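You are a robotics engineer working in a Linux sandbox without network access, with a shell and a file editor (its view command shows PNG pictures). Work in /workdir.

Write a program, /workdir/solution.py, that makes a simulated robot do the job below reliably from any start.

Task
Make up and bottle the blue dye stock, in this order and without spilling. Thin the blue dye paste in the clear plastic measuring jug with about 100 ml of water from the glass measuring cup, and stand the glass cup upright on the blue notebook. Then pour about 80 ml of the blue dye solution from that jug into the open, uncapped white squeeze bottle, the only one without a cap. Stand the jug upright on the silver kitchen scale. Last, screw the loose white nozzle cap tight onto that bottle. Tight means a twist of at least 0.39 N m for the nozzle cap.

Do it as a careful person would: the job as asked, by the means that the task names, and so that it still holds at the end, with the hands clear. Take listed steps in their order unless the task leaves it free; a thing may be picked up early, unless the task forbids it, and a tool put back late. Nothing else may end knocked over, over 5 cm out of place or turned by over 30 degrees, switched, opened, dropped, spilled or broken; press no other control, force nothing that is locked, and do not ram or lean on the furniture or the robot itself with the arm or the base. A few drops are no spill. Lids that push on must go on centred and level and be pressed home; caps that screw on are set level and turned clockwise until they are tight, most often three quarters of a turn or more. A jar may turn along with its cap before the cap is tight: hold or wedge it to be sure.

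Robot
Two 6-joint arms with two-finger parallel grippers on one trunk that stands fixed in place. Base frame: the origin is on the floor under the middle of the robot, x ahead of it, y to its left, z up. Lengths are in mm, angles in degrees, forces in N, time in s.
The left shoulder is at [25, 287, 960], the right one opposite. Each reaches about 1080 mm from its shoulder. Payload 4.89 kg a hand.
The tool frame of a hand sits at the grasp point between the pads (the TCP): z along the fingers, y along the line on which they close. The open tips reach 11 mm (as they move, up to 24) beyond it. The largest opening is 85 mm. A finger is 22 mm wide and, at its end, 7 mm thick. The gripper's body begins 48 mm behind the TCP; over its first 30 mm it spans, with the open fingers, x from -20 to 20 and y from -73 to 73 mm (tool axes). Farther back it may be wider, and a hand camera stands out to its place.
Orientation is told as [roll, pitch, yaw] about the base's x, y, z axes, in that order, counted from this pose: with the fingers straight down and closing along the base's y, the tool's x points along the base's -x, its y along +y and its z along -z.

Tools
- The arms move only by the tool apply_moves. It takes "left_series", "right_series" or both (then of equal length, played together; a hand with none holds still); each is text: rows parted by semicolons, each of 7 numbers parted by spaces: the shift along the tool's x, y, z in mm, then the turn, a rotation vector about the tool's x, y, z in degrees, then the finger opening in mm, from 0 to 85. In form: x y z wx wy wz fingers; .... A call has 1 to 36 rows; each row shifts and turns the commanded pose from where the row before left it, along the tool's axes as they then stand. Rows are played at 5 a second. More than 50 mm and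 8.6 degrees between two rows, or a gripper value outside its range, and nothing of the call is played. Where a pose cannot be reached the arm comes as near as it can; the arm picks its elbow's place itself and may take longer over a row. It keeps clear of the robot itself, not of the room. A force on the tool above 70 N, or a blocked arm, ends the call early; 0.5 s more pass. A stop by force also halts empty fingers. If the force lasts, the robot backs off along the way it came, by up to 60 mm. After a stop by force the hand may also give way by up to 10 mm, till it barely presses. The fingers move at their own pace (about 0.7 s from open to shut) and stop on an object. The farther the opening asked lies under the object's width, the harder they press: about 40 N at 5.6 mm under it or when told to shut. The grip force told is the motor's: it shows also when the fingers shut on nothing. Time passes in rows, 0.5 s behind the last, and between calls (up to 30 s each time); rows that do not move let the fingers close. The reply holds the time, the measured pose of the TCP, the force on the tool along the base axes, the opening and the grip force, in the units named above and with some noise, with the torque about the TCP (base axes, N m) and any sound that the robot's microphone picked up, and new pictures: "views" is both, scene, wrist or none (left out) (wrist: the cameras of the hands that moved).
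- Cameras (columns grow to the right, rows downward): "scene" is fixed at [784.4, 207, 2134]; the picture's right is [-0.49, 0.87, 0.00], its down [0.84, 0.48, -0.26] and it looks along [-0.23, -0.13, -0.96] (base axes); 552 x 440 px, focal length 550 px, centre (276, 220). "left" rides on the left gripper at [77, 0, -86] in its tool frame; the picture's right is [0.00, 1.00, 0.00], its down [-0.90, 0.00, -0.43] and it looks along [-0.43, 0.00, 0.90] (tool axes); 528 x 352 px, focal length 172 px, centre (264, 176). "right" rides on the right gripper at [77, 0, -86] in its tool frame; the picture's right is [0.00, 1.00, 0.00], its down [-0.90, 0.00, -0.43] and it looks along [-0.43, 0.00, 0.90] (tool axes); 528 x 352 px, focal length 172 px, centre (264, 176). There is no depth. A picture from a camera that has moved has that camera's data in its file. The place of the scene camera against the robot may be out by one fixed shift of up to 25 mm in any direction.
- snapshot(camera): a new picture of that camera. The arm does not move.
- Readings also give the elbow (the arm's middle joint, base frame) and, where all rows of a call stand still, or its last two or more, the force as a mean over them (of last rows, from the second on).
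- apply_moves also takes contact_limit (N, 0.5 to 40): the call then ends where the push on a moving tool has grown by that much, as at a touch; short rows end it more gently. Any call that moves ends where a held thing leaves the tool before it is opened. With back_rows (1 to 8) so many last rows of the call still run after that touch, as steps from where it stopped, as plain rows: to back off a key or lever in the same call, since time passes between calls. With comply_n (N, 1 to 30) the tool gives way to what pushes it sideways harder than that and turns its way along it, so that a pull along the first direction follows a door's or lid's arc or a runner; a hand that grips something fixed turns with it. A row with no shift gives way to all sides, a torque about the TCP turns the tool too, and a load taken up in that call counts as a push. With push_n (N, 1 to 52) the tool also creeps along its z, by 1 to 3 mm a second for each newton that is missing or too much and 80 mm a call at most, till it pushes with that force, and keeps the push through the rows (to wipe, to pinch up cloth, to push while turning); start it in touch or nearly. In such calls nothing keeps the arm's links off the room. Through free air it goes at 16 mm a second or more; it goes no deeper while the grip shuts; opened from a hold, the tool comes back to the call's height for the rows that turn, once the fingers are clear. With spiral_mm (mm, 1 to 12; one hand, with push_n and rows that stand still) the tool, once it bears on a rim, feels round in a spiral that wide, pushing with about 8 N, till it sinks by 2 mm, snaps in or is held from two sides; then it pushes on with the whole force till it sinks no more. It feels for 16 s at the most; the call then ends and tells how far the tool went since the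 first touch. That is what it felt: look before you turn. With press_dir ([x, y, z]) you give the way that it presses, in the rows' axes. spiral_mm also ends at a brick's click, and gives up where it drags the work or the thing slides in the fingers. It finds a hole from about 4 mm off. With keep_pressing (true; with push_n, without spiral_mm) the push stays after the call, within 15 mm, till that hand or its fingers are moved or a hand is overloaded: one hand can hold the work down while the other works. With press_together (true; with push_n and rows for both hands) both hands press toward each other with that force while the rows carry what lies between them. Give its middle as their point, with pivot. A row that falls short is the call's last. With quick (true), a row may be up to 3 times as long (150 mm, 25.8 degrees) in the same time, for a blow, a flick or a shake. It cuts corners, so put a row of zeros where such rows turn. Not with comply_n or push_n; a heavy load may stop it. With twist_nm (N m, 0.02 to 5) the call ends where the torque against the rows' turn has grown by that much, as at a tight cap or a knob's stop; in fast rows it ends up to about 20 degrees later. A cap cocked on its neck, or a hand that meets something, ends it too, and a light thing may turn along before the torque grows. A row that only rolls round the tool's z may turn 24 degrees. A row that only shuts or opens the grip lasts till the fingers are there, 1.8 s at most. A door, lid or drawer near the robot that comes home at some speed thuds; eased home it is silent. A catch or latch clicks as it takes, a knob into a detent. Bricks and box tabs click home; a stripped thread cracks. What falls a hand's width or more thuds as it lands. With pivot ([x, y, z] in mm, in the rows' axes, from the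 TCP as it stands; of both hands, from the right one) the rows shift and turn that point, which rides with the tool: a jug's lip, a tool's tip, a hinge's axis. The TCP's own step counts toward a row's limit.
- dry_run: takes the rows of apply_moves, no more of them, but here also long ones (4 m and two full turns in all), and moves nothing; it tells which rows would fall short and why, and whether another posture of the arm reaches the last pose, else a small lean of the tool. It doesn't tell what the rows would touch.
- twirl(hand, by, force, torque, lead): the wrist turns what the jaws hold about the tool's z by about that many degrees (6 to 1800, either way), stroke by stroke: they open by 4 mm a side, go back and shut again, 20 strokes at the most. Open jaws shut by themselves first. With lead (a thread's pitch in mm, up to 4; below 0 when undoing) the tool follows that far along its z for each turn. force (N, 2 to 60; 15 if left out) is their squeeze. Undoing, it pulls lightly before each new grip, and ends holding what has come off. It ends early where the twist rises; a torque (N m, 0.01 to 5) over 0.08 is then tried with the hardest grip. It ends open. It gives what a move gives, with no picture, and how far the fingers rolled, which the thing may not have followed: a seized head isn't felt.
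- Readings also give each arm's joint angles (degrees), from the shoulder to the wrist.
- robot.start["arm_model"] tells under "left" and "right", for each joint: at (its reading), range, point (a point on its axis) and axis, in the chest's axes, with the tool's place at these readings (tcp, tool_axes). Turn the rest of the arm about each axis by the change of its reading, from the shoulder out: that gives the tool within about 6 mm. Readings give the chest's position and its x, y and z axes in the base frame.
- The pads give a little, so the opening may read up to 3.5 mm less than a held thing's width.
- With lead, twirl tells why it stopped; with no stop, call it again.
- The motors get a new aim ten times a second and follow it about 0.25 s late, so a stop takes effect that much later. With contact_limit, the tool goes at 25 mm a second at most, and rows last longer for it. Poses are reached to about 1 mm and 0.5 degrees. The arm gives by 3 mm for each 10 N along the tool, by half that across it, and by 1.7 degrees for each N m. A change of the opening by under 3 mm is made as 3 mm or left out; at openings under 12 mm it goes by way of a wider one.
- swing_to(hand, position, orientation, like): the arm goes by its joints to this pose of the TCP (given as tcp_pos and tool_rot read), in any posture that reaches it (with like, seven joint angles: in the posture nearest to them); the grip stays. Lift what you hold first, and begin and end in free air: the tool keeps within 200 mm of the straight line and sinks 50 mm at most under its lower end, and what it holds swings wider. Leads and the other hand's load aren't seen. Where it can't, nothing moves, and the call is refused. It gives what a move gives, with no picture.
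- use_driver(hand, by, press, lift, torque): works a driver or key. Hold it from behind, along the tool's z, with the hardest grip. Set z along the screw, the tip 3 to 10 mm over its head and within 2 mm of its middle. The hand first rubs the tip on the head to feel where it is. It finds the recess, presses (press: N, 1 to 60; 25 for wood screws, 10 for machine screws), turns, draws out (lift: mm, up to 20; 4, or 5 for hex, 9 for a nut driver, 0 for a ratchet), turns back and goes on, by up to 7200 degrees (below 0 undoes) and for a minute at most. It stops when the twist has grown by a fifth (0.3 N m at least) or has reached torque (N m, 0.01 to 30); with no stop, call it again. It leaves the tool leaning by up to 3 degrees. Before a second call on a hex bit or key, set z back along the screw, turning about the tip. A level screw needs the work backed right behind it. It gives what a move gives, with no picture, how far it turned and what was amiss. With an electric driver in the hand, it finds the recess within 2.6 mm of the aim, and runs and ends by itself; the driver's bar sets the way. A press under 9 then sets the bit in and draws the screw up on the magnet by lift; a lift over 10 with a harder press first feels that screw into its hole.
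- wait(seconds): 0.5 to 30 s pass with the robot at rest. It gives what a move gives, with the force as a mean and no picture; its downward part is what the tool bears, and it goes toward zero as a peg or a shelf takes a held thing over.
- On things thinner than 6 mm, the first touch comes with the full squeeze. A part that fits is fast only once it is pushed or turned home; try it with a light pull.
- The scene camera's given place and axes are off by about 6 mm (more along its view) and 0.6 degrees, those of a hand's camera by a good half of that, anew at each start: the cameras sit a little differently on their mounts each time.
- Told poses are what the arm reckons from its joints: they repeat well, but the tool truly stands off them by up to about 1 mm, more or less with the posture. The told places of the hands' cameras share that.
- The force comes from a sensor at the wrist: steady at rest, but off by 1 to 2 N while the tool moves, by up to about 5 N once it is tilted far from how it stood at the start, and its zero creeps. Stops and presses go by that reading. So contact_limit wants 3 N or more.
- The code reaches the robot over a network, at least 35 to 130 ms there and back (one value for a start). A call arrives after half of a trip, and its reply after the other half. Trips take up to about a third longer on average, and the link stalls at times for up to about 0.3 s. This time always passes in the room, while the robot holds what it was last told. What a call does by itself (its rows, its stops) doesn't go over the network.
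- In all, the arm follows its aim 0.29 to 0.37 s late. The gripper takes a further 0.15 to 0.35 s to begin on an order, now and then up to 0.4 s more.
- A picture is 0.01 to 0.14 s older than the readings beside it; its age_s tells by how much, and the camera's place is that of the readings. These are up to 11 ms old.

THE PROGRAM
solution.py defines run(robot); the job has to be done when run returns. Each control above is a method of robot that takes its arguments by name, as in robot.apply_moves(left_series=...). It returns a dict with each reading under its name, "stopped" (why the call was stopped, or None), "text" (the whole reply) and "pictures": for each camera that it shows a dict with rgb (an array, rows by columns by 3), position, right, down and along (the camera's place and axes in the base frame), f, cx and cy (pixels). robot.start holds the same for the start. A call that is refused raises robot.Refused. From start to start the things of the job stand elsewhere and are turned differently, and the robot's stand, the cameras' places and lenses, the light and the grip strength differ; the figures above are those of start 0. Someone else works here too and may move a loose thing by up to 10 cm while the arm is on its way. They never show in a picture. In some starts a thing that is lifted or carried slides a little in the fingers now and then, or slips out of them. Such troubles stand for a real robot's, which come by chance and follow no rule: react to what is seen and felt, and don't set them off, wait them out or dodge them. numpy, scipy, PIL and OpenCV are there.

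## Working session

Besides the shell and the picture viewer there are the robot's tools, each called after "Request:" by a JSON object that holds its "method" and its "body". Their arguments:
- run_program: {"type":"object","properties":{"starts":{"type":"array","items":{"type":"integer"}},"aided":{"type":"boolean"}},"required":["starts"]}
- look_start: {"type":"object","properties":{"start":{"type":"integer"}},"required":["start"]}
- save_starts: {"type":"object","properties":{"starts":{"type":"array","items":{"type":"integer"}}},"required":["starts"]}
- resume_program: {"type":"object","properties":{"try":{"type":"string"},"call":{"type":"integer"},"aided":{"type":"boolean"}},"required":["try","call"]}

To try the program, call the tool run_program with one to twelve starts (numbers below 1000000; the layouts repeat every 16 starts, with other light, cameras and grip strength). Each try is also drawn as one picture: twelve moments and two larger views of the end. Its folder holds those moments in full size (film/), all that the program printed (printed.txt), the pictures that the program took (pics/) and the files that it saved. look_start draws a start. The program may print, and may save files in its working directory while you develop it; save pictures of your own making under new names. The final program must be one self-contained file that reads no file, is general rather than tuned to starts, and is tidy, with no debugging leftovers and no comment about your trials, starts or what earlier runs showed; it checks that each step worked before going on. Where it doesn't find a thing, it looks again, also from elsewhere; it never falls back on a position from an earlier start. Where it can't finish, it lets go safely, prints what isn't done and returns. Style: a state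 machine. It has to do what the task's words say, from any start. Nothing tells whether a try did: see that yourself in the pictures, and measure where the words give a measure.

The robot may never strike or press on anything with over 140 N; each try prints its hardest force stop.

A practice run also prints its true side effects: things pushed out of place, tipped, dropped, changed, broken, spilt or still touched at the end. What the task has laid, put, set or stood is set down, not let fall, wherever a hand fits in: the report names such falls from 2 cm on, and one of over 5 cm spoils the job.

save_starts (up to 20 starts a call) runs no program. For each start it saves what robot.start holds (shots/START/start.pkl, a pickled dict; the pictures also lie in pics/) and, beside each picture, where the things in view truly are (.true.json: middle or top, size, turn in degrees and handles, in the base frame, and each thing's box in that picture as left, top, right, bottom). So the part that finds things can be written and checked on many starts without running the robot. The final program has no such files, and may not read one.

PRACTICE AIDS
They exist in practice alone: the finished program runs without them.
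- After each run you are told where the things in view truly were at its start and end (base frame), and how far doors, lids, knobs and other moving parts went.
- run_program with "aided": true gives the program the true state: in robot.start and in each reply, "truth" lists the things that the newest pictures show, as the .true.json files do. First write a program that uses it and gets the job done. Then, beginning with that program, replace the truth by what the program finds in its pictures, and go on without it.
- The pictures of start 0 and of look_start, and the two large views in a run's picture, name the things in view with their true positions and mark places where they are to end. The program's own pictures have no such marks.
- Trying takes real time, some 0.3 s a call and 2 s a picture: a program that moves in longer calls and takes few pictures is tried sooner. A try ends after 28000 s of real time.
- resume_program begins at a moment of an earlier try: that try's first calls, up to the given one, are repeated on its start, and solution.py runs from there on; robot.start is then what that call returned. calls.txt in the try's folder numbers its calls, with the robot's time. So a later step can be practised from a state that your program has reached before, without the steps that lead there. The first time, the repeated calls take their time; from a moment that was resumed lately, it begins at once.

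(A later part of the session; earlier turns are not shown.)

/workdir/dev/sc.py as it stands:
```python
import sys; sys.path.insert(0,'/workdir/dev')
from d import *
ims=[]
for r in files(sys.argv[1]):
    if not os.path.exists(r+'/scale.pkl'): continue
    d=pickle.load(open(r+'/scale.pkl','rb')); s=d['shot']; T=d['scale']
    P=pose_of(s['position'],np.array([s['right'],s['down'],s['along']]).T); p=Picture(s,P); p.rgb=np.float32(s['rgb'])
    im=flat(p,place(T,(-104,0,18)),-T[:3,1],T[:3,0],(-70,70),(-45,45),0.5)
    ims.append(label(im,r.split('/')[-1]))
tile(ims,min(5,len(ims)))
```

```bash
cd /workdir; for r in runs/029* runs/030*; do echo -n "$(basename $r):"; grep "see" $r/log.txt | awk '{k=$3" "$4; if (k==p && $3 ~ /inspect/) printf " [%s %s]", $2,k; p=k}'; echo -n " ; "; done; echo
```

```text
029_start1000: ; 029_start1001: [14 fetch/inspect cup] ; 029_start1002: ; 029_start1003: [44 pour/inspect bottle] [57 pour/inspect bottle] [64 pour/inspect bottle] [65 pour/inspect bottle] [72 pour/inspect bottle] ; 029_start1004: ; 029_start1005: ; 029_start1006: ; 029_start1007: ; 029_start1009: ; 029_start1011: ; 029_start1013: ; 029_start1014: ; 030_start1001: ; 030_start1003: [46 pour/inspect bottle] [47 pour/inspect bottle] [79 fetch/inspect cap] [87 fetch/inspect cap] [101 fetch/inspect cap] [115 fetch/inspect cap] [129 fetch/inspect cap] [143 fetch/inspect cap] ; 030_start1008: ; 030_start1010: ; 030_start1012: ; 030_start1014: ; 030_start1015: ; 030_start1016: ; 030_start1017: ; 030_start1018: ; 030_start1019: ; 030_start1020: ; 
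```

Request:
{"method": "run_program", "body": {"starts": [1003,1021,1022,1023,1024,1025,1026,1027,1028,1029,1030,1031]}}

```text
start 1003: the program ran to its end; ended at 535 s after 266 calls; force stops 0; side effects: none; picture: runs/032_start1003/film.png
truly, at the start (base frame, mm): glass measuring cup middle [735.0, 181.0, 943.0], turned -71.0 degrees; plastic measuring jug middle [615.0, -111.0, 956.0], turned -149.0 degrees; notebook middle [637.0, 492.0, 906.0], turned 179.0 degrees; squeeze bottle middle [762.0, 67.0, 981.0], turned -15.0 degrees; kitchen scale pan top [698.0, -410.0, 918.0], turned -90.0 degrees; ringed tablespoon measure middle [648.0, -56.0, 905.0], turned 166.0 degrees
truly, at the end (base frame, mm): glass measuring cup middle [627.0, 481.0, 956.0], turned 45.0 degrees; plastic measuring jug middle [715.0, -424.0, 974.0], turned 150.0 degrees; notebook middle [637.0, 492.0, 906.0], turned 179.0 degrees; squeeze bottle middle [762.0, 67.0, 981.0], turned -15.0 degrees; kitchen scale pan top [698.0, -410.0, 918.0], turned -90.0 degrees; kitchen scale tare button middle [594.0, -465.0, 919.0], slid to -0.0 (shut 0.0, open 2.0); kitchen scale middle [680.0, -410.0, 909.0], turned -90.0 degrees
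truly, parts that move: upper box flap turns from -30 (shut) to 168 (open) degrees: 0 at the start, 0 to 0 on the way, 0 at the end; kitchen scale tare button slides from 0 (shut) to 2 (open) mm: -0 at the start, -0 to -0 on the way, -0 at the end; eighth-teaspoon measure turns from -70 (shut) to 70 (open) degrees: -0 at the start, -0 to -0 on the way, -0 at the end; spoon ring turns from -40 (shut) to 40 (open) degrees: -0 at the start, -0.2 to -0 on the way, -0.2 at the end; near side box flap turns from -178 (shut) to 20 (open) degrees: 0 at the start, 0 to 0 on the way, 0 at the end; propping box flap turns from -200 (shut) to 0 (open) degrees: 0 at the start, 0 to 0 on the way, 0 at the end; far side box flap turns from -20 (shut) to 185 (open) degrees: -0 at the start, -0 to -0 on the way, -0 at the end; dial turns from 0 (shut) to 355 (open) degrees: 0 at the start, 0 to 0 on the way, 0 at the end
pour: no way to pour into the bottle
done

start 1021: the program ran to its end; ended at 512 s after 239 calls; force stops 0; side effects: none; picture: runs/032_start1021/film.png
truly, at the start (base frame, mm): glass measuring cup middle [746.0, 286.0, 943.0], turned -2.0 degrees; plastic measuring jug middle [615.0, -111.0, 956.0], turned -149.0 degrees; notebook middle [703.0, 460.0, 906.0], turned -168.0 degrees; squeeze bottle middle [769.0, 96.0, 981.0], turned -114.0 degrees; kitchen scale pan top [698.0, -410.0, 918.0], turned -90.0 degrees; blue-handled spoon middle [612.0, 105.0, 906.0], turned 73.0 degrees
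truly, at the end (base frame, mm): glass measuring cup middle [694.0, 446.0, 956.0], turned 59.0 degrees; plastic measuring jug middle [710.0, -422.0, 974.0], turned 119.0 degrees; notebook middle [703.0, 460.0, 906.0], turned -168.0 degrees; squeeze bottle middle [769.0, 96.0, 981.0], turned -113.0 degrees; kitchen scale pan top [698.0, -410.0, 918.0], turned -90.0 degrees; kitchen scale tare button middle [594.0, -465.0, 919.0], slid to -0.0 (shut 0.0, open 2.0); kitchen scale middle [680.0, -410.0, 909.0], turned -90.0 degrees
truly, parts that move: upper box flap turns from -30 (shut) to 168 (open) degrees: 0 at the start, 0 to 0 on the way, 0 at the end; near side box flap turns from -178 (shut) to 20 (open) degrees: 0 at the start, 0 to 0 on the way, 0 at the end; kitchen scale tare button slides from 0 (shut) to 2 (open) mm: -0 at the start, -0 to -0 on the way, -0 at the end; eighth-teaspoon measure turns from -70 (shut) to 70 (open) degrees: -0 at the start, -0 to -0 on the way, -0 at the end; spoon ring turns from -40 (shut) to 40 (open) degrees: -0 at the start, -0.1 to -0 on the way, -0.1 at the end; far side box flap turns from -20 (shut) to 185 (open) degrees: -0 at the start, -0 to -0 on the way, -0 at the end; propping box flap turns from -200 (shut) to 0 (open) degrees: 0 at the start, 0 to 0 on the way, 0 at the end; dial turns from 0 (shut) to 355 (open) degrees: 0 at the start, 0 to 0 on the way, 0 at the end
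done

start 1022: the program ran to its end; ended at 479 s after 231 calls; force stops 0; side effects: none; picture: runs/032_start1022/film.png
truly, at the start (base frame, mm): glass measuring cup middle [650.0, 283.0, 943.0], turned 22.0 degrees; plastic measuring jug middle [565.0, -111.0, 956.0], turned -149.0 degrees; notebook middle [606.0, 464.0, 906.0], turned -68.0 degrees; squeeze bottle middle [728.0, 50.0, 981.0], turned 77.0 degrees; kitchen scale pan top [648.0, -410.0, 918.0], turned -90.0 degrees; ringed tablespoon measure middle [598.0, -56.0, 905.0], turned 166.0 degrees; blue-handled spoon middle [562.0, 105.0, 906.0], turned 73.0 degrees
truly, at the end (base frame, mm): glass measuring cup middle [598.0, 451.0, 956.0], turned 45.0 degrees; plastic measuring jug middle [665.0, -420.0, 974.0], turned 152.0 degrees; notebook middle [606.0, 464.0, 906.0], turned -68.0 degrees; squeeze bottle middle [728.0, 50.0, 981.0], turned 76.0 degrees; kitchen scale pan top [648.0, -410.0, 918.0], turned -90.0 degrees; kitchen scale tare button middle [544.0, -465.0, 919.0], slid to -0.0 (shut 0.0, open 2.0); kitchen scale middle [630.0, -410.0, 909.0], turned -90.0 degrees
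truly, parts that move: upper box flap turns from -30 (shut) to 168 (open) degrees: 0 at the start, 0 to 0 on the way, 0 at the end; near side box flap turns from -178 (shut) to 20 (open) degrees: 0 at the start, 0 to 0 on the way, 0 at the end; kitchen scale tare button slides from 0 (shut) to 2 (open) mm: -0 at the start, -0 to -0 on the way, -0 at the end; spoon ring turns from -40 (shut) to 40 (open) degrees: -0 at the start, -0.1 to -0 on the way, -0.1 at the end; eighth-teaspoon measure turns from -70 (shut) to 70 (open) degrees: -0 at the start, -0 to -0 on the way, -0 at the end; far side box flap turns from -20 (shut) to 185 (open) degrees: -0 at the start, -0 to -0 on the way, -0 at the end; dial turns from 0 (shut) to 355 (open) degrees: 0 at the start, 0 to 0 on the way, 0 at the end
done

start 1023: the program ran to its end; ended at 487 s after 236 calls; force stops 0; side effects: none; picture: runs/032_start1023/film.png
truly, at the start (base frame, mm): glass measuring cup middle [726.0, 159.0, 943.0], turned 96.0 degrees; plastic measuring jug middle [615.0, -111.0, 956.0], turned -149.0 degrees; notebook middle [680.0, 430.0, 906.0], turned -90.0 degrees; squeeze bottle middle [759.0, 16.0, 981.0], turned -13.0 degrees; kitchen scale pan top [698.0, -410.0, 918.0], turned -90.0 degrees; blue-handled spoon middle [612.0, 105.0, 906.0], turned 73.0 degrees
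truly, at the end (base frame, mm): glass measuring cup middle [673.0, 419.0, 956.0], turned 45.0 degrees; plastic measuring jug middle [716.0, -417.0, 974.0], turned 150.0 degrees; notebook middle [680.0, 430.0, 906.0], turned -90.0 degrees; squeeze bottle middle [759.0, 16.0, 981.0], turned -13.0 degrees; kitchen scale pan top [698.0, -410.0, 918.0], turned -90.0 degrees; kitchen scale tare button middle [594.0, -465.0, 919.0], slid to -0.0 (shut 0.0, open 2.0); kitchen scale middle [680.0, -410.0, 909.0], turned -90.0 degrees
truly, parts that move: upper box flap turns from -30 (shut) to 168 (open) degrees: 0 at the start, 0 to 0 on the way, 0 at the end; kitchen scale tare button slides from 0 (shut) to 2 (open) mm: -0 at the start, -0 to -0 on the way, -0 at the end; eighth-teaspoon measure turns from -70 (shut) to 70 (open) degrees: -0 at the start, -0 to -0 on the way, -0 at the end; spoon ring turns from -40 (shut) to 40 (open) degrees: -0 at the start, -0.1 to -0 on the way, -0.1 at the end; far side box flap turns from -20 (shut) to 185 (open) degrees: -0 at the start, -0 to -0 on the way, -0 at the end; propping box flap turns from -200 (shut) to 0 (open) degrees: 0 at the start, 0 to 0 on the way, 0 at the end; dial turns from 0 (shut) to 355 (open) degrees: 0 at the start, 0 to 0 on the way, 0 at the end
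done

start 1024: the program ran to its end; ended at 489 s after 233 calls; force stops 0; side effects: none; picture: runs/032_start1024/film.png
truly, at the start (base frame, mm): glass measuring cup middle [675.0, 285.0, 943.0], turned -177.0 degrees; plastic measuring jug middle [565.0, -61.0, 956.0], turned -149.0 degrees; notebook middle [606.0, 467.0, 906.0], turned 51.0 degrees; squeeze bottle middle [718.0, 93.0, 981.0], turned -86.0 degrees; kitchen scale pan top [648.0, -360.0, 918.0], turned -90.0 degrees; blue-handled spoon middle [562.0, 155.0, 906.0], turned 73.0 degrees; ringed tablespoon measure middle [598.0, -6.0, 905.0], turned 166.0 degrees
truly, at the end (base frame, mm): glass measuring cup middle [600.0, 467.0, 956.0], turned 15.0 degrees; plastic measuring jug middle [659.0, -365.0, 974.0], turned 151.0 degrees; notebook middle [606.0, 467.0, 906.0], turned 51.0 degrees; squeeze bottle middle [718.0, 93.0, 981.0], turned -86.0 degrees; kitchen scale pan top [648.0, -360.0, 918.0], turned -90.0 degrees; kitchen scale tare button middle [544.0, -415.0, 919.0], slid to -0.0 (shut 0.0, open 2.0); kitchen scale middle [630.0, -360.0, 909.0], turned -90.0 degrees; blue-handled spoon middle [562.0, 155.0, 906.0], turned 73.0 degrees
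truly, parts that move: upper box flap turns from -30 (shut) to 168 (open) degrees: 0 at the start, 0 to 0 on the way, 0 at the end; near side box flap turns from -178 (shut) to 20 (open) degrees: 0 at the start, 0 to 0 on the way, 0 at the end; kitchen scale tare button slides from 0 (shut) to 2 (open) mm: -0 at the start, -0 to -0 on the way, -0 at the end; dial turns from 0 (shut) to 355 (open) degrees: 0 at the start, 0 to 0 on the way, 0 at the end; spoon ring turns from -40 (shut) to 40 (open) degrees: -0 at the start, -0.1 to -0 on the way, -0.1 at the end; eighth-teaspoon measure turns from -70 (shut) to 70 (open) degrees: -0 at the start, -0 to -0 on the way, -0 at the end; far side box flap turns from -20 (shut) to 185 (open) degrees: -0 at the start, -0 to -0 on the way, -0 at the end; propping box flap turns from -200 (shut) to 0 (open) degrees: 0 at the start, 0 to 0 on the way, 0 at the end
done

start 1025: the program ran to its end; ended at 490 s after 235 calls; force stops 0; side effects: none; picture: runs/032_start1025/film.png
truly, at the start (base frame, mm): glass measuring cup middle [695.0, 223.0, 943.0], turned 52.0 degrees; plastic measuring jug middle [565.0, -111.0, 956.0], turned -149.0 degrees; notebook middle [624.0, 473.0, 906.0], turned 87.0 degrees; squeeze bottle middle [707.0, 78.0, 981.0], turned -23.0 degrees; kitchen scale pan top [648.0, -410.0, 918.0], turned -90.0 degrees; ringed tablespoon measure middle [598.0, -56.0, 905.0], turned 166.0 degrees; blue-handled spoon middle [562.0, 105.0, 906.0], turned 73.0 degrees
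truly, at the end (base frame, mm): glass measuring cup middle [624.0, 456.0, 956.0], turned 77.0 degrees; plastic measuring jug middle [662.0, -419.0, 974.0], turned 150.0 degrees; notebook middle [624.0, 473.0, 906.0], turned 87.0 degrees; squeeze bottle middle [706.0, 78.0, 981.0], turned -23.0 degrees; kitchen scale pan top [648.0, -410.0, 918.0], turned -90.0 degrees; kitchen scale tare button middle [544.0, -465.0, 919.0], slid to -0.0 (shut 0.0, open 2.0); kitchen scale middle [630.0, -410.0, 909.0], turned -90.0 degrees
truly, parts that move: upper box flap turns from -30 (shut) to 168 (open) degrees: 0 at the start, 0 to 0 on the way, 0 at the end; near side box flap turns from -178 (shut) to 20 (open) degrees: 0 at the start, 0 to 0 on the way, 0 at the end; kitchen scale tare button slides from 0 (shut) to 2 (open) mm: -0 at the start, -0 to -0 on the way, -0 at the end; spoon ring turns from -40 (shut) to 40 (open) degrees: -0 at the start, -0.1 to -0 on the way, -0.1 at the end; eighth-teaspoon measure turns from -70 (shut) to 70 (open) degrees: -0 at the start, -0 to -0 on the way, -0 at the end; far side box flap turns from -20 (shut) to 185 (open) degrees: -0 at the start, -0 to -0 on the way, -0 at the end; propping box flap turns from -200 (shut) to 0 (open) degrees: 0 at the start, 0 to 0 on the way, 0 at the end; dial turns from 0 (shut) to 355 (open) degrees: 0 at the start, 0 to 0 on the way, 0 at the end
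done

start 1026: the program ran to its end; ended at 680 s after 312 calls; force stops 0; side effects: none; picture: runs/032_start1026/film.png
truly, at the start (base frame, mm): glass measuring cup middle [661.0, 261.0, 943.0], turned 89.0 degrees; plastic measuring jug middle [565.0, -111.0, 956.0], turned -149.0 degrees; notebook middle [630.0, 430.0, 906.0], turned -90.0 degrees; squeeze bottle middle [740.0, 165.0, 981.0], turned -88.0 degrees; kitchen scale pan top [648.0, -410.0, 918.0], turned -90.0 degrees
truly, at the end (base frame, mm): glass measuring cup middle [627.0, 418.0, 956.0], turned 76.0 degrees; plastic measuring jug middle [654.0, -427.0, 974.0], turned 104.0 degrees; notebook middle [630.0, 430.0, 906.0], turned -90.0 degrees; squeeze bottle middle [739.0, 164.0, 981.0], turned -95.0 degrees; kitchen scale pan top [648.0, -410.0, 918.0], turned -90.0 degrees; kitchen scale tare button middle [544.0, -465.0, 919.0], slid to -0.0 (shut 0.0, open 2.0); kitchen scale middle [630.0, -410.0, 909.0], turned -90.0 degrees
truly, parts that move: upper box flap turns from -30 (shut) to 168 (open) degrees: 0 at the start, 0 to 0 on the way, 0 at the end; far side box flap turns from -20 (shut) to 185 (open) degrees: -0 at the start, -0 to -0 on the way, -0 at the end; near side box flap turns from -178 (shut) to 20 (open) degrees: 0 at the start, 0 to 0 on the way, 0 at the end; kitchen scale tare button slides from 0 (shut) to 2 (open) mm: -0 at the start, -0 to -0 on the way, -0 at the end; spoon ring turns from -40 (shut) to 40 (open) degrees: -0 at the start, -0.1 to -0 on the way, -0.1 at the end; eighth-teaspoon measure turns from -70 (shut) to 70 (open) degrees: -0 at the start, -0 to -0 on the way, -0 at the end; propping box flap turns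 from -200 (shut) to 0 (open) degrees: 0 at the start, 0 to 0 on the way, 0 at the end; dial turns from 0 (shut) to 355 (open) degrees: 0 at the start, 0 to 0 on the way, 0 at the end
fetch: the cup has slid in the left hand
pour: the cup has slid in the left hand
done

start 1027: the program ran to its end; ended at 525 s after 247 calls; force stops 0; side effects: none; picture: runs/032_start1027/film.png
truly, at the start (base frame, mm): glass measuring cup middle [781.0, 150.0, 943.0], turned 99.0 degrees; plastic measuring jug middle [665.0, -161.0, 956.0], turned -149.0 degrees; notebook middle [696.0, 361.0, 906.0], turned 1.0 degrees; squeeze bottle middle [668.0, 205.0, 981.0], turned -137.0 degrees; kitchen scale pan top [748.0, -460.0, 918.0], turned -90.0 degrees
truly, at the end (base frame, mm): glass measuring cup middle [701.0, 371.0, 956.0], turned -76.0 degrees; plastic measuring jug middle [763.0, -468.0, 974.0], turned 151.0 degrees; notebook middle [696.0, 361.0, 906.0], turned 1.0 degrees; squeeze bottle middle [668.0, 205.0, 981.0], turned -137.0 degrees; kitchen scale pan top [748.0, -460.0, 918.0], turned -90.0 degrees; nozzle cap middle [668.0, 205.0, 1068.0], turned 165.0 degrees
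truly, parts that move: upper box flap turns from -30 (shut) to 168 (open) degrees: 0 at the start, 0 to 0 on the way, 0 at the end; far side box flap turns from -20 (shut) to 185 (open) degrees: -0 at the start, -0 to -0 on the way, -0 at the end; kitchen scale tare button slides from 0 (shut) to 2 (open) mm: -0 at the start, -0 to -0 on the way, -0 at the end; eighth-teaspoon measure turns from -70 (shut) to 70 (open) degrees: -0 at the start, -0 to -0 on the way, -0 at the end; near side box flap turns from -178 (shut) to 20 (open) degrees: 0 at the start, 0 to 0 on the way, 0 at the end; spoon ring turns from -40 (shut) to 40 (open) degrees: -0 at the start, -0.1 to -0 on the way, -0.1 at the end; propping box flap turns from -200 (shut) to 0 (open) degrees: 0 at the start, 0 to 0 on the way, 0 at the end; dial turns from 0 (shut) to 355 (open) degrees: 0 at the start, 0 to 0 on the way, 0 at the end
fetch: the jug is not where it was seen
done

start 1028: the program ran to its end; ended at 520 s after 251 calls; force stops 0; side effects: none; picture: runs/032_start1028/film.png
truly, at the start (base frame, mm): glass measuring cup middle [698.0, 277.0, 943.0], turned 104.0 degrees; plastic measuring jug middle [615.0, -111.0, 956.0], turned -149.0 degrees; notebook middle [680.0, 430.0, 906.0], turned -90.0 degrees; squeeze bottle middle [749.0, 115.0, 981.0], turned -25.0 degrees; kitchen scale pan top [698.0, -410.0, 918.0], turned -90.0 degrees
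truly, at the end (base frame, mm): glass measuring cup middle [677.0, 414.0, 956.0], turned 75.0 degrees; plastic measuring jug middle [710.0, -420.0, 974.0], turned 116.0 degrees; notebook middle [680.0, 430.0, 906.0], turned -90.0 degrees; squeeze bottle middle [749.0, 115.0, 981.0], turned -25.0 degrees; kitchen scale pan top [698.0, -410.0, 918.0], turned -90.0 degrees; kitchen scale middle [680.0, -410.0, 909.0], turned -90.0 degrees
truly, parts that move: upper box flap turns from -30 (shut) to 168 (open) degrees: 0 at the start, 0 to 0 on the way, 0 at the end; kitchen scale tare button slides from 0 (shut) to 2 (open) mm: -0 at the start, -0 to -0 on the way, -0 at the end; eighth-teaspoon measure turns from -70 (shut) to 70 (open) degrees: -0 at the start, -0 to -0 on the way, -0 at the end; spoon ring turns from -40 (shut) to 40 (open) degrees: -0 at the start, -0.1 to -0 on the way, -0.1 at the end; near side box flap turns from -178 (shut) to 20 (open) degrees: 0 at the start, 0 to 0 on the way, 0 at the end; propping box flap turns from -200 (shut) to 0 (open) degrees: 0 at the start, 0 to 0 on the way, 0 at the end; far side box flap turns from -20 (shut) to 185 (open) degrees: -0 at the start, -0 to -0 on the way, -0 at the end; top tool chest drawer slides from 0 (shut) to 475 (open) mm: 0 at the start, 0 to 0 on the way, 0 at the end
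done

start 1029: the program ran to its end; ended at 522 s after 244 calls; force stops 0; side effects: none; picture: runs/032_start1029/film.png
truly, at the start (base frame, mm): glass measuring cup middle [646.0, 287.0, 943.0], turned 27.0 degrees; plastic measuring jug middle [565.0, -111.0, 956.0], turned -149.0 degrees; notebook middle [643.0, 477.0, 906.0], turned -88.0 degrees; squeeze bottle middle [727.0, 131.0, 981.0], turned 72.0 degrees; kitchen scale pan top [648.0, -410.0, 918.0], turned -90.0 degrees; ringed tablespoon measure middle [598.0, -56.0, 905.0], turned 166.0 degrees
truly, at the end (base frame, mm): glass measuring cup middle [650.0, 464.0, 956.0], turned 105.0 degrees; plastic measuring jug middle [652.0, -422.0, 974.0], turned 104.0 degrees; notebook middle [643.0, 477.0, 906.0], turned -88.0 degrees; squeeze bottle middle [727.0, 131.0, 981.0], turned 73.0 degrees; kitchen scale pan top [648.0, -410.0, 918.0], turned -90.0 degrees; kitchen scale tare button middle [544.0, -465.0, 919.0], slid to -0.0 (shut 0.0, open 2.0); kitchen scale middle [630.0, -410.0, 909.0], turned -90.0 degrees
truly, parts that move: upper box flap turns from -30 (shut) to 168 (open) degrees: 0 at the start, 0 to 0 on the way, 0 at the end; near side box flap turns from -178 (shut) to 20 (open) degrees: 0 at the start, 0 to 0 on the way, 0 at the end; kitchen scale tare button slides from 0 (shut) to 2 (open) mm: -0 at the start, -0 to -0 on the way, -0 at the end; spoon ring turns from -40 (shut) to 40 (open) degrees: -0 at the start, -0.1 to -0 on the way, -0.1 at the end; eighth-teaspoon measure turns from -70 (shut) to 70 (open) degrees: -0 at the start, -0 to -0 on the way, -0 at the end; dial turns from 0 (shut) to 355 (open) degrees: 0 at the start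, 0 to 0 on the way, 0 at the end
done

start 1030: the program ran to its end; ended at 544 s after 242 calls; force stops 0; side effects: none; picture: runs/032_start1030/film.png
truly, at the start (base frame, mm): glass measuring cup middle [781.0, 231.0, 943.0], turned -11.0 degrees; plastic measuring jug middle [665.0, -61.0, 956.0], turned -149.0 degrees; notebook middle [726.0, 422.0, 906.0], turned 60.0 degrees; squeeze bottle middle [790.0, 142.0, 981.0], turned 85.0 degrees; kitchen scale pan top [748.0, -360.0, 918.0], turned -90.0 degrees
truly, at the end (base frame, mm): glass measuring cup middle [737.0, 421.0, 956.0], turned 132.0 degrees; plastic measuring jug middle [754.0, -370.0, 974.0], turned 120.0 degrees; notebook middle [726.0, 422.0, 906.0], turned 60.0 degrees; squeeze bottle middle [789.0, 139.0, 981.0], turned 75.0 degrees; kitchen scale pan top [748.0, -360.0, 918.0], turned -90.0 degrees; kitchen scale tare button middle [644.0, -415.0, 919.0], slid to -0.0 (shut 0.0, open 2.0)
truly, parts that move: upper box flap turns from -30 (shut) to 168 (open) degrees: 0 at the start, 0 to 0 on the way, 0 at the end; near side box flap turns from -178 (shut) to 20 (open) degrees: 0 at the start, 0 to 0 on the way, 0 at the end; eighth-teaspoon measure turns from -70 (shut) to 70 (open) degrees: -0 at the start, -0 to -0 on the way, -0 at the end; kitchen scale tare button slides from 0 (shut) to 2 (open) mm: -0 at the start, -0 to -0 on the way, -0 at the end; spoon ring turns from -40 (shut) to 40 (open) degrees: -0 at the start, -0.1 to -0 on the way, -0.1 at the end; far side box flap turns from -20 (shut) to 185 (open) degrees: -0 at the start, -0 to -0 on the way, -0 at the end; propping box flap turns from -200 (shut) to 0 (open) degrees: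 0 at the start, 0 to 0 on the way, 0 at the end; dial turns from 0 (shut) to 355 (open) degrees: 0 at the start, 0 to 0 on the way, 0 at the end
done

start 1031: the program ran to its end; ended at 488 s after 238 calls; force stops 0; side effects: none; picture: runs/032_start1031/film.png
truly, at the start (base frame, mm): glass measuring cup middle [741.0, 159.0, 943.0], turned -112.0 degrees; plastic measuring jug middle [615.0, -161.0, 956.0], turned -149.0 degrees; notebook middle [680.0, 380.0, 906.0], turned -90.0 degrees; squeeze bottle middle [721.0, 25.0, 981.0], turned 7.0 degrees; kitchen scale pan top [698.0, -460.0, 918.0], turned -90.0 degrees
truly, at the end (base frame, mm): glass measuring cup middle [681.0, 364.0, 956.0], turned 104.0 degrees; plastic measuring jug middle [716.0, -460.0, 974.0], turned 179.0 degrees; notebook middle [680.0, 380.0, 906.0], turned -90.0 degrees; squeeze bottle middle [721.0, 25.0, 981.0], turned 8.0 degrees; kitchen scale pan top [698.0, -460.0, 918.0], turned -90.0 degrees; kitchen scale tare button middle [594.0, -515.0, 919.0], slid to -0.0 (shut 0.0, open 2.0); kitchen scale middle [680.0, -460.0, 909.0], turned -90.0 degrees
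truly, parts that move: upper box flap turns from -30 (shut) to 168 (open) degrees: 0 at the start, 0 to 0 on the way, 0 at the end; far side box flap turns from -20 (shut) to 185 (open) degrees: -0 at the start, -0 to -0 on the way, -0 at the end; near side box flap turns from -178 (shut) to 20 (open) degrees: 0 at the start, 0 to 0 on the way, 0 at the end; kitchen scale tare button slides from 0 (shut) to 2 (open) mm: -0 at the start, -0 to -0 on the way, -0 at the end; eighth-teaspoon measure turns from -70 (shut) to 70 (open) degrees: -0 at the start, -0 to -0 on the way, -0 at the end; spoon ring turns from -40 (shut) to 40 (open) degrees: -0 at the start, -0.1 to -0 on the way, -0.1 at the end; propping box flap turns from -200 (shut) to 0 (open) degrees: 0 at the start, 0 to 0 on the way, 0 at the end; dial turns from 0 (shut) to 355 (open) degrees: 0 at the start, 0 to 0 on the way, 0 at the end
done
```

```bash
cd /workdir && export OMP_NUM_THREADS=1 OPENBLAS_NUM_THREADS=1 && python3 dev/sc.py '032*'; python3 dev/lg.py '032_start1026' | head -120
```

```text
##### 032_start1026
 gauge 9 cup 0.61 [ -1.8 -1. -14. 0.2 -3.1 0.6]
PRINT fetch: the cup has slid in the left hand
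 gauge 16 cup 0.57 [ -1.9 -0.2 -10.7 0. -1.9 0.4]
 base 24.9
 gauge 24 cup 0.58 [ 1.7 0.2 -1.2 0. 0.3 -0.3]
     30.0:1(0)
 gauge 26 cup 0.60 [ 1.9 -0. -2.6 -0.2 3.4 -0.2]
PRINT pour: the cup has slid in the left hand
 gauge 28 cup 0.60 [ 0.4 -0.7 -0.5 0.2 2.4 0.3]
 gauge 33 cup 0.56 [-1.4 0.1 0.3 -1. -0.1 -0.5]
 base 27.3
     30.0:0 38.0:0 44.0:7(7) 49.2:-27(30) 49.2:29(29) 53.7:53(53)
 gauge 52 cup 0.40 [ 0. 0. 0. 0. 0. -0.]
     58.0:70(73) 62.0:85(88) 63.9:90(94) 65.0:96(97) 65.7:97(99)
 gauge 62 cup 0.39 [ 0. 0. 0. 0. 0. -0.]
 gauge 71 jug 0.80 [ 1.1 -0.9 -0.7 0.1 0.2 -0.3]
 gauge 76 jug 0.70 [ 1. -0.8 0.4 0. -0.6 -0.6]
 base 0.0
     56.0:0 59.1:48(3) 59.1:9(8) 61.3:20(20) 63.6:36(38)
 gauge 88 jug 0.54 [-1.3 -1.2 0.8 0.4 -0. 0. ]
     66.2:57(58) 68.3:71(72) 69.1:80(79)
 gauge 94 jug 0.70 [ 0. 0.4 1.5 -0.2 1.1 -0. ]
 see 96 stand/scout/confirm scale 0.34 0.20 err stale
 gauge 97 jug 0.74 [ 2.9 0.1 -2.5 0. 3.2 0.4]
 gauge 103 cap 0.58 [-0. 0. 0. 0. 0. -0.]
 gauge 105 cap 0.55 [-0. 0. 0. 0. 0. -0.]
 gauge 108 cap 0.65 [-1.2 -0.2 0.5 -0.2 -0.3 0.1]
 gauge 109 cap 0.63 [-0. 0. 0. -0. -0. -0.]
 gauge 110 cap 0.60 [-0. 0. 0. -0. -0. -0.]
 gauge 111 cap 0.60 [-0. 0. 0. -0. -0. -0.]
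 call 284 seat_cap (left hand):  [] [] [ 739.8 165.4 1085.3] [738.9 164.6 971.1]
 gauge 112 cap 0.63 [-0. 0. 0. -0. -0. -0.]
  twirl 140.0 2  twirl 140.0 2  twirl 140.0 2 call 305 tighten_cap/twist_cap the twist at the wrist rose to the torque asked for [] [] [ 739.3 164.4 1076.3] [739.1 164.5 971.2]
  twirl 18.0 2PRINT done
end cpu 98.7 calls 312 pics 112
```

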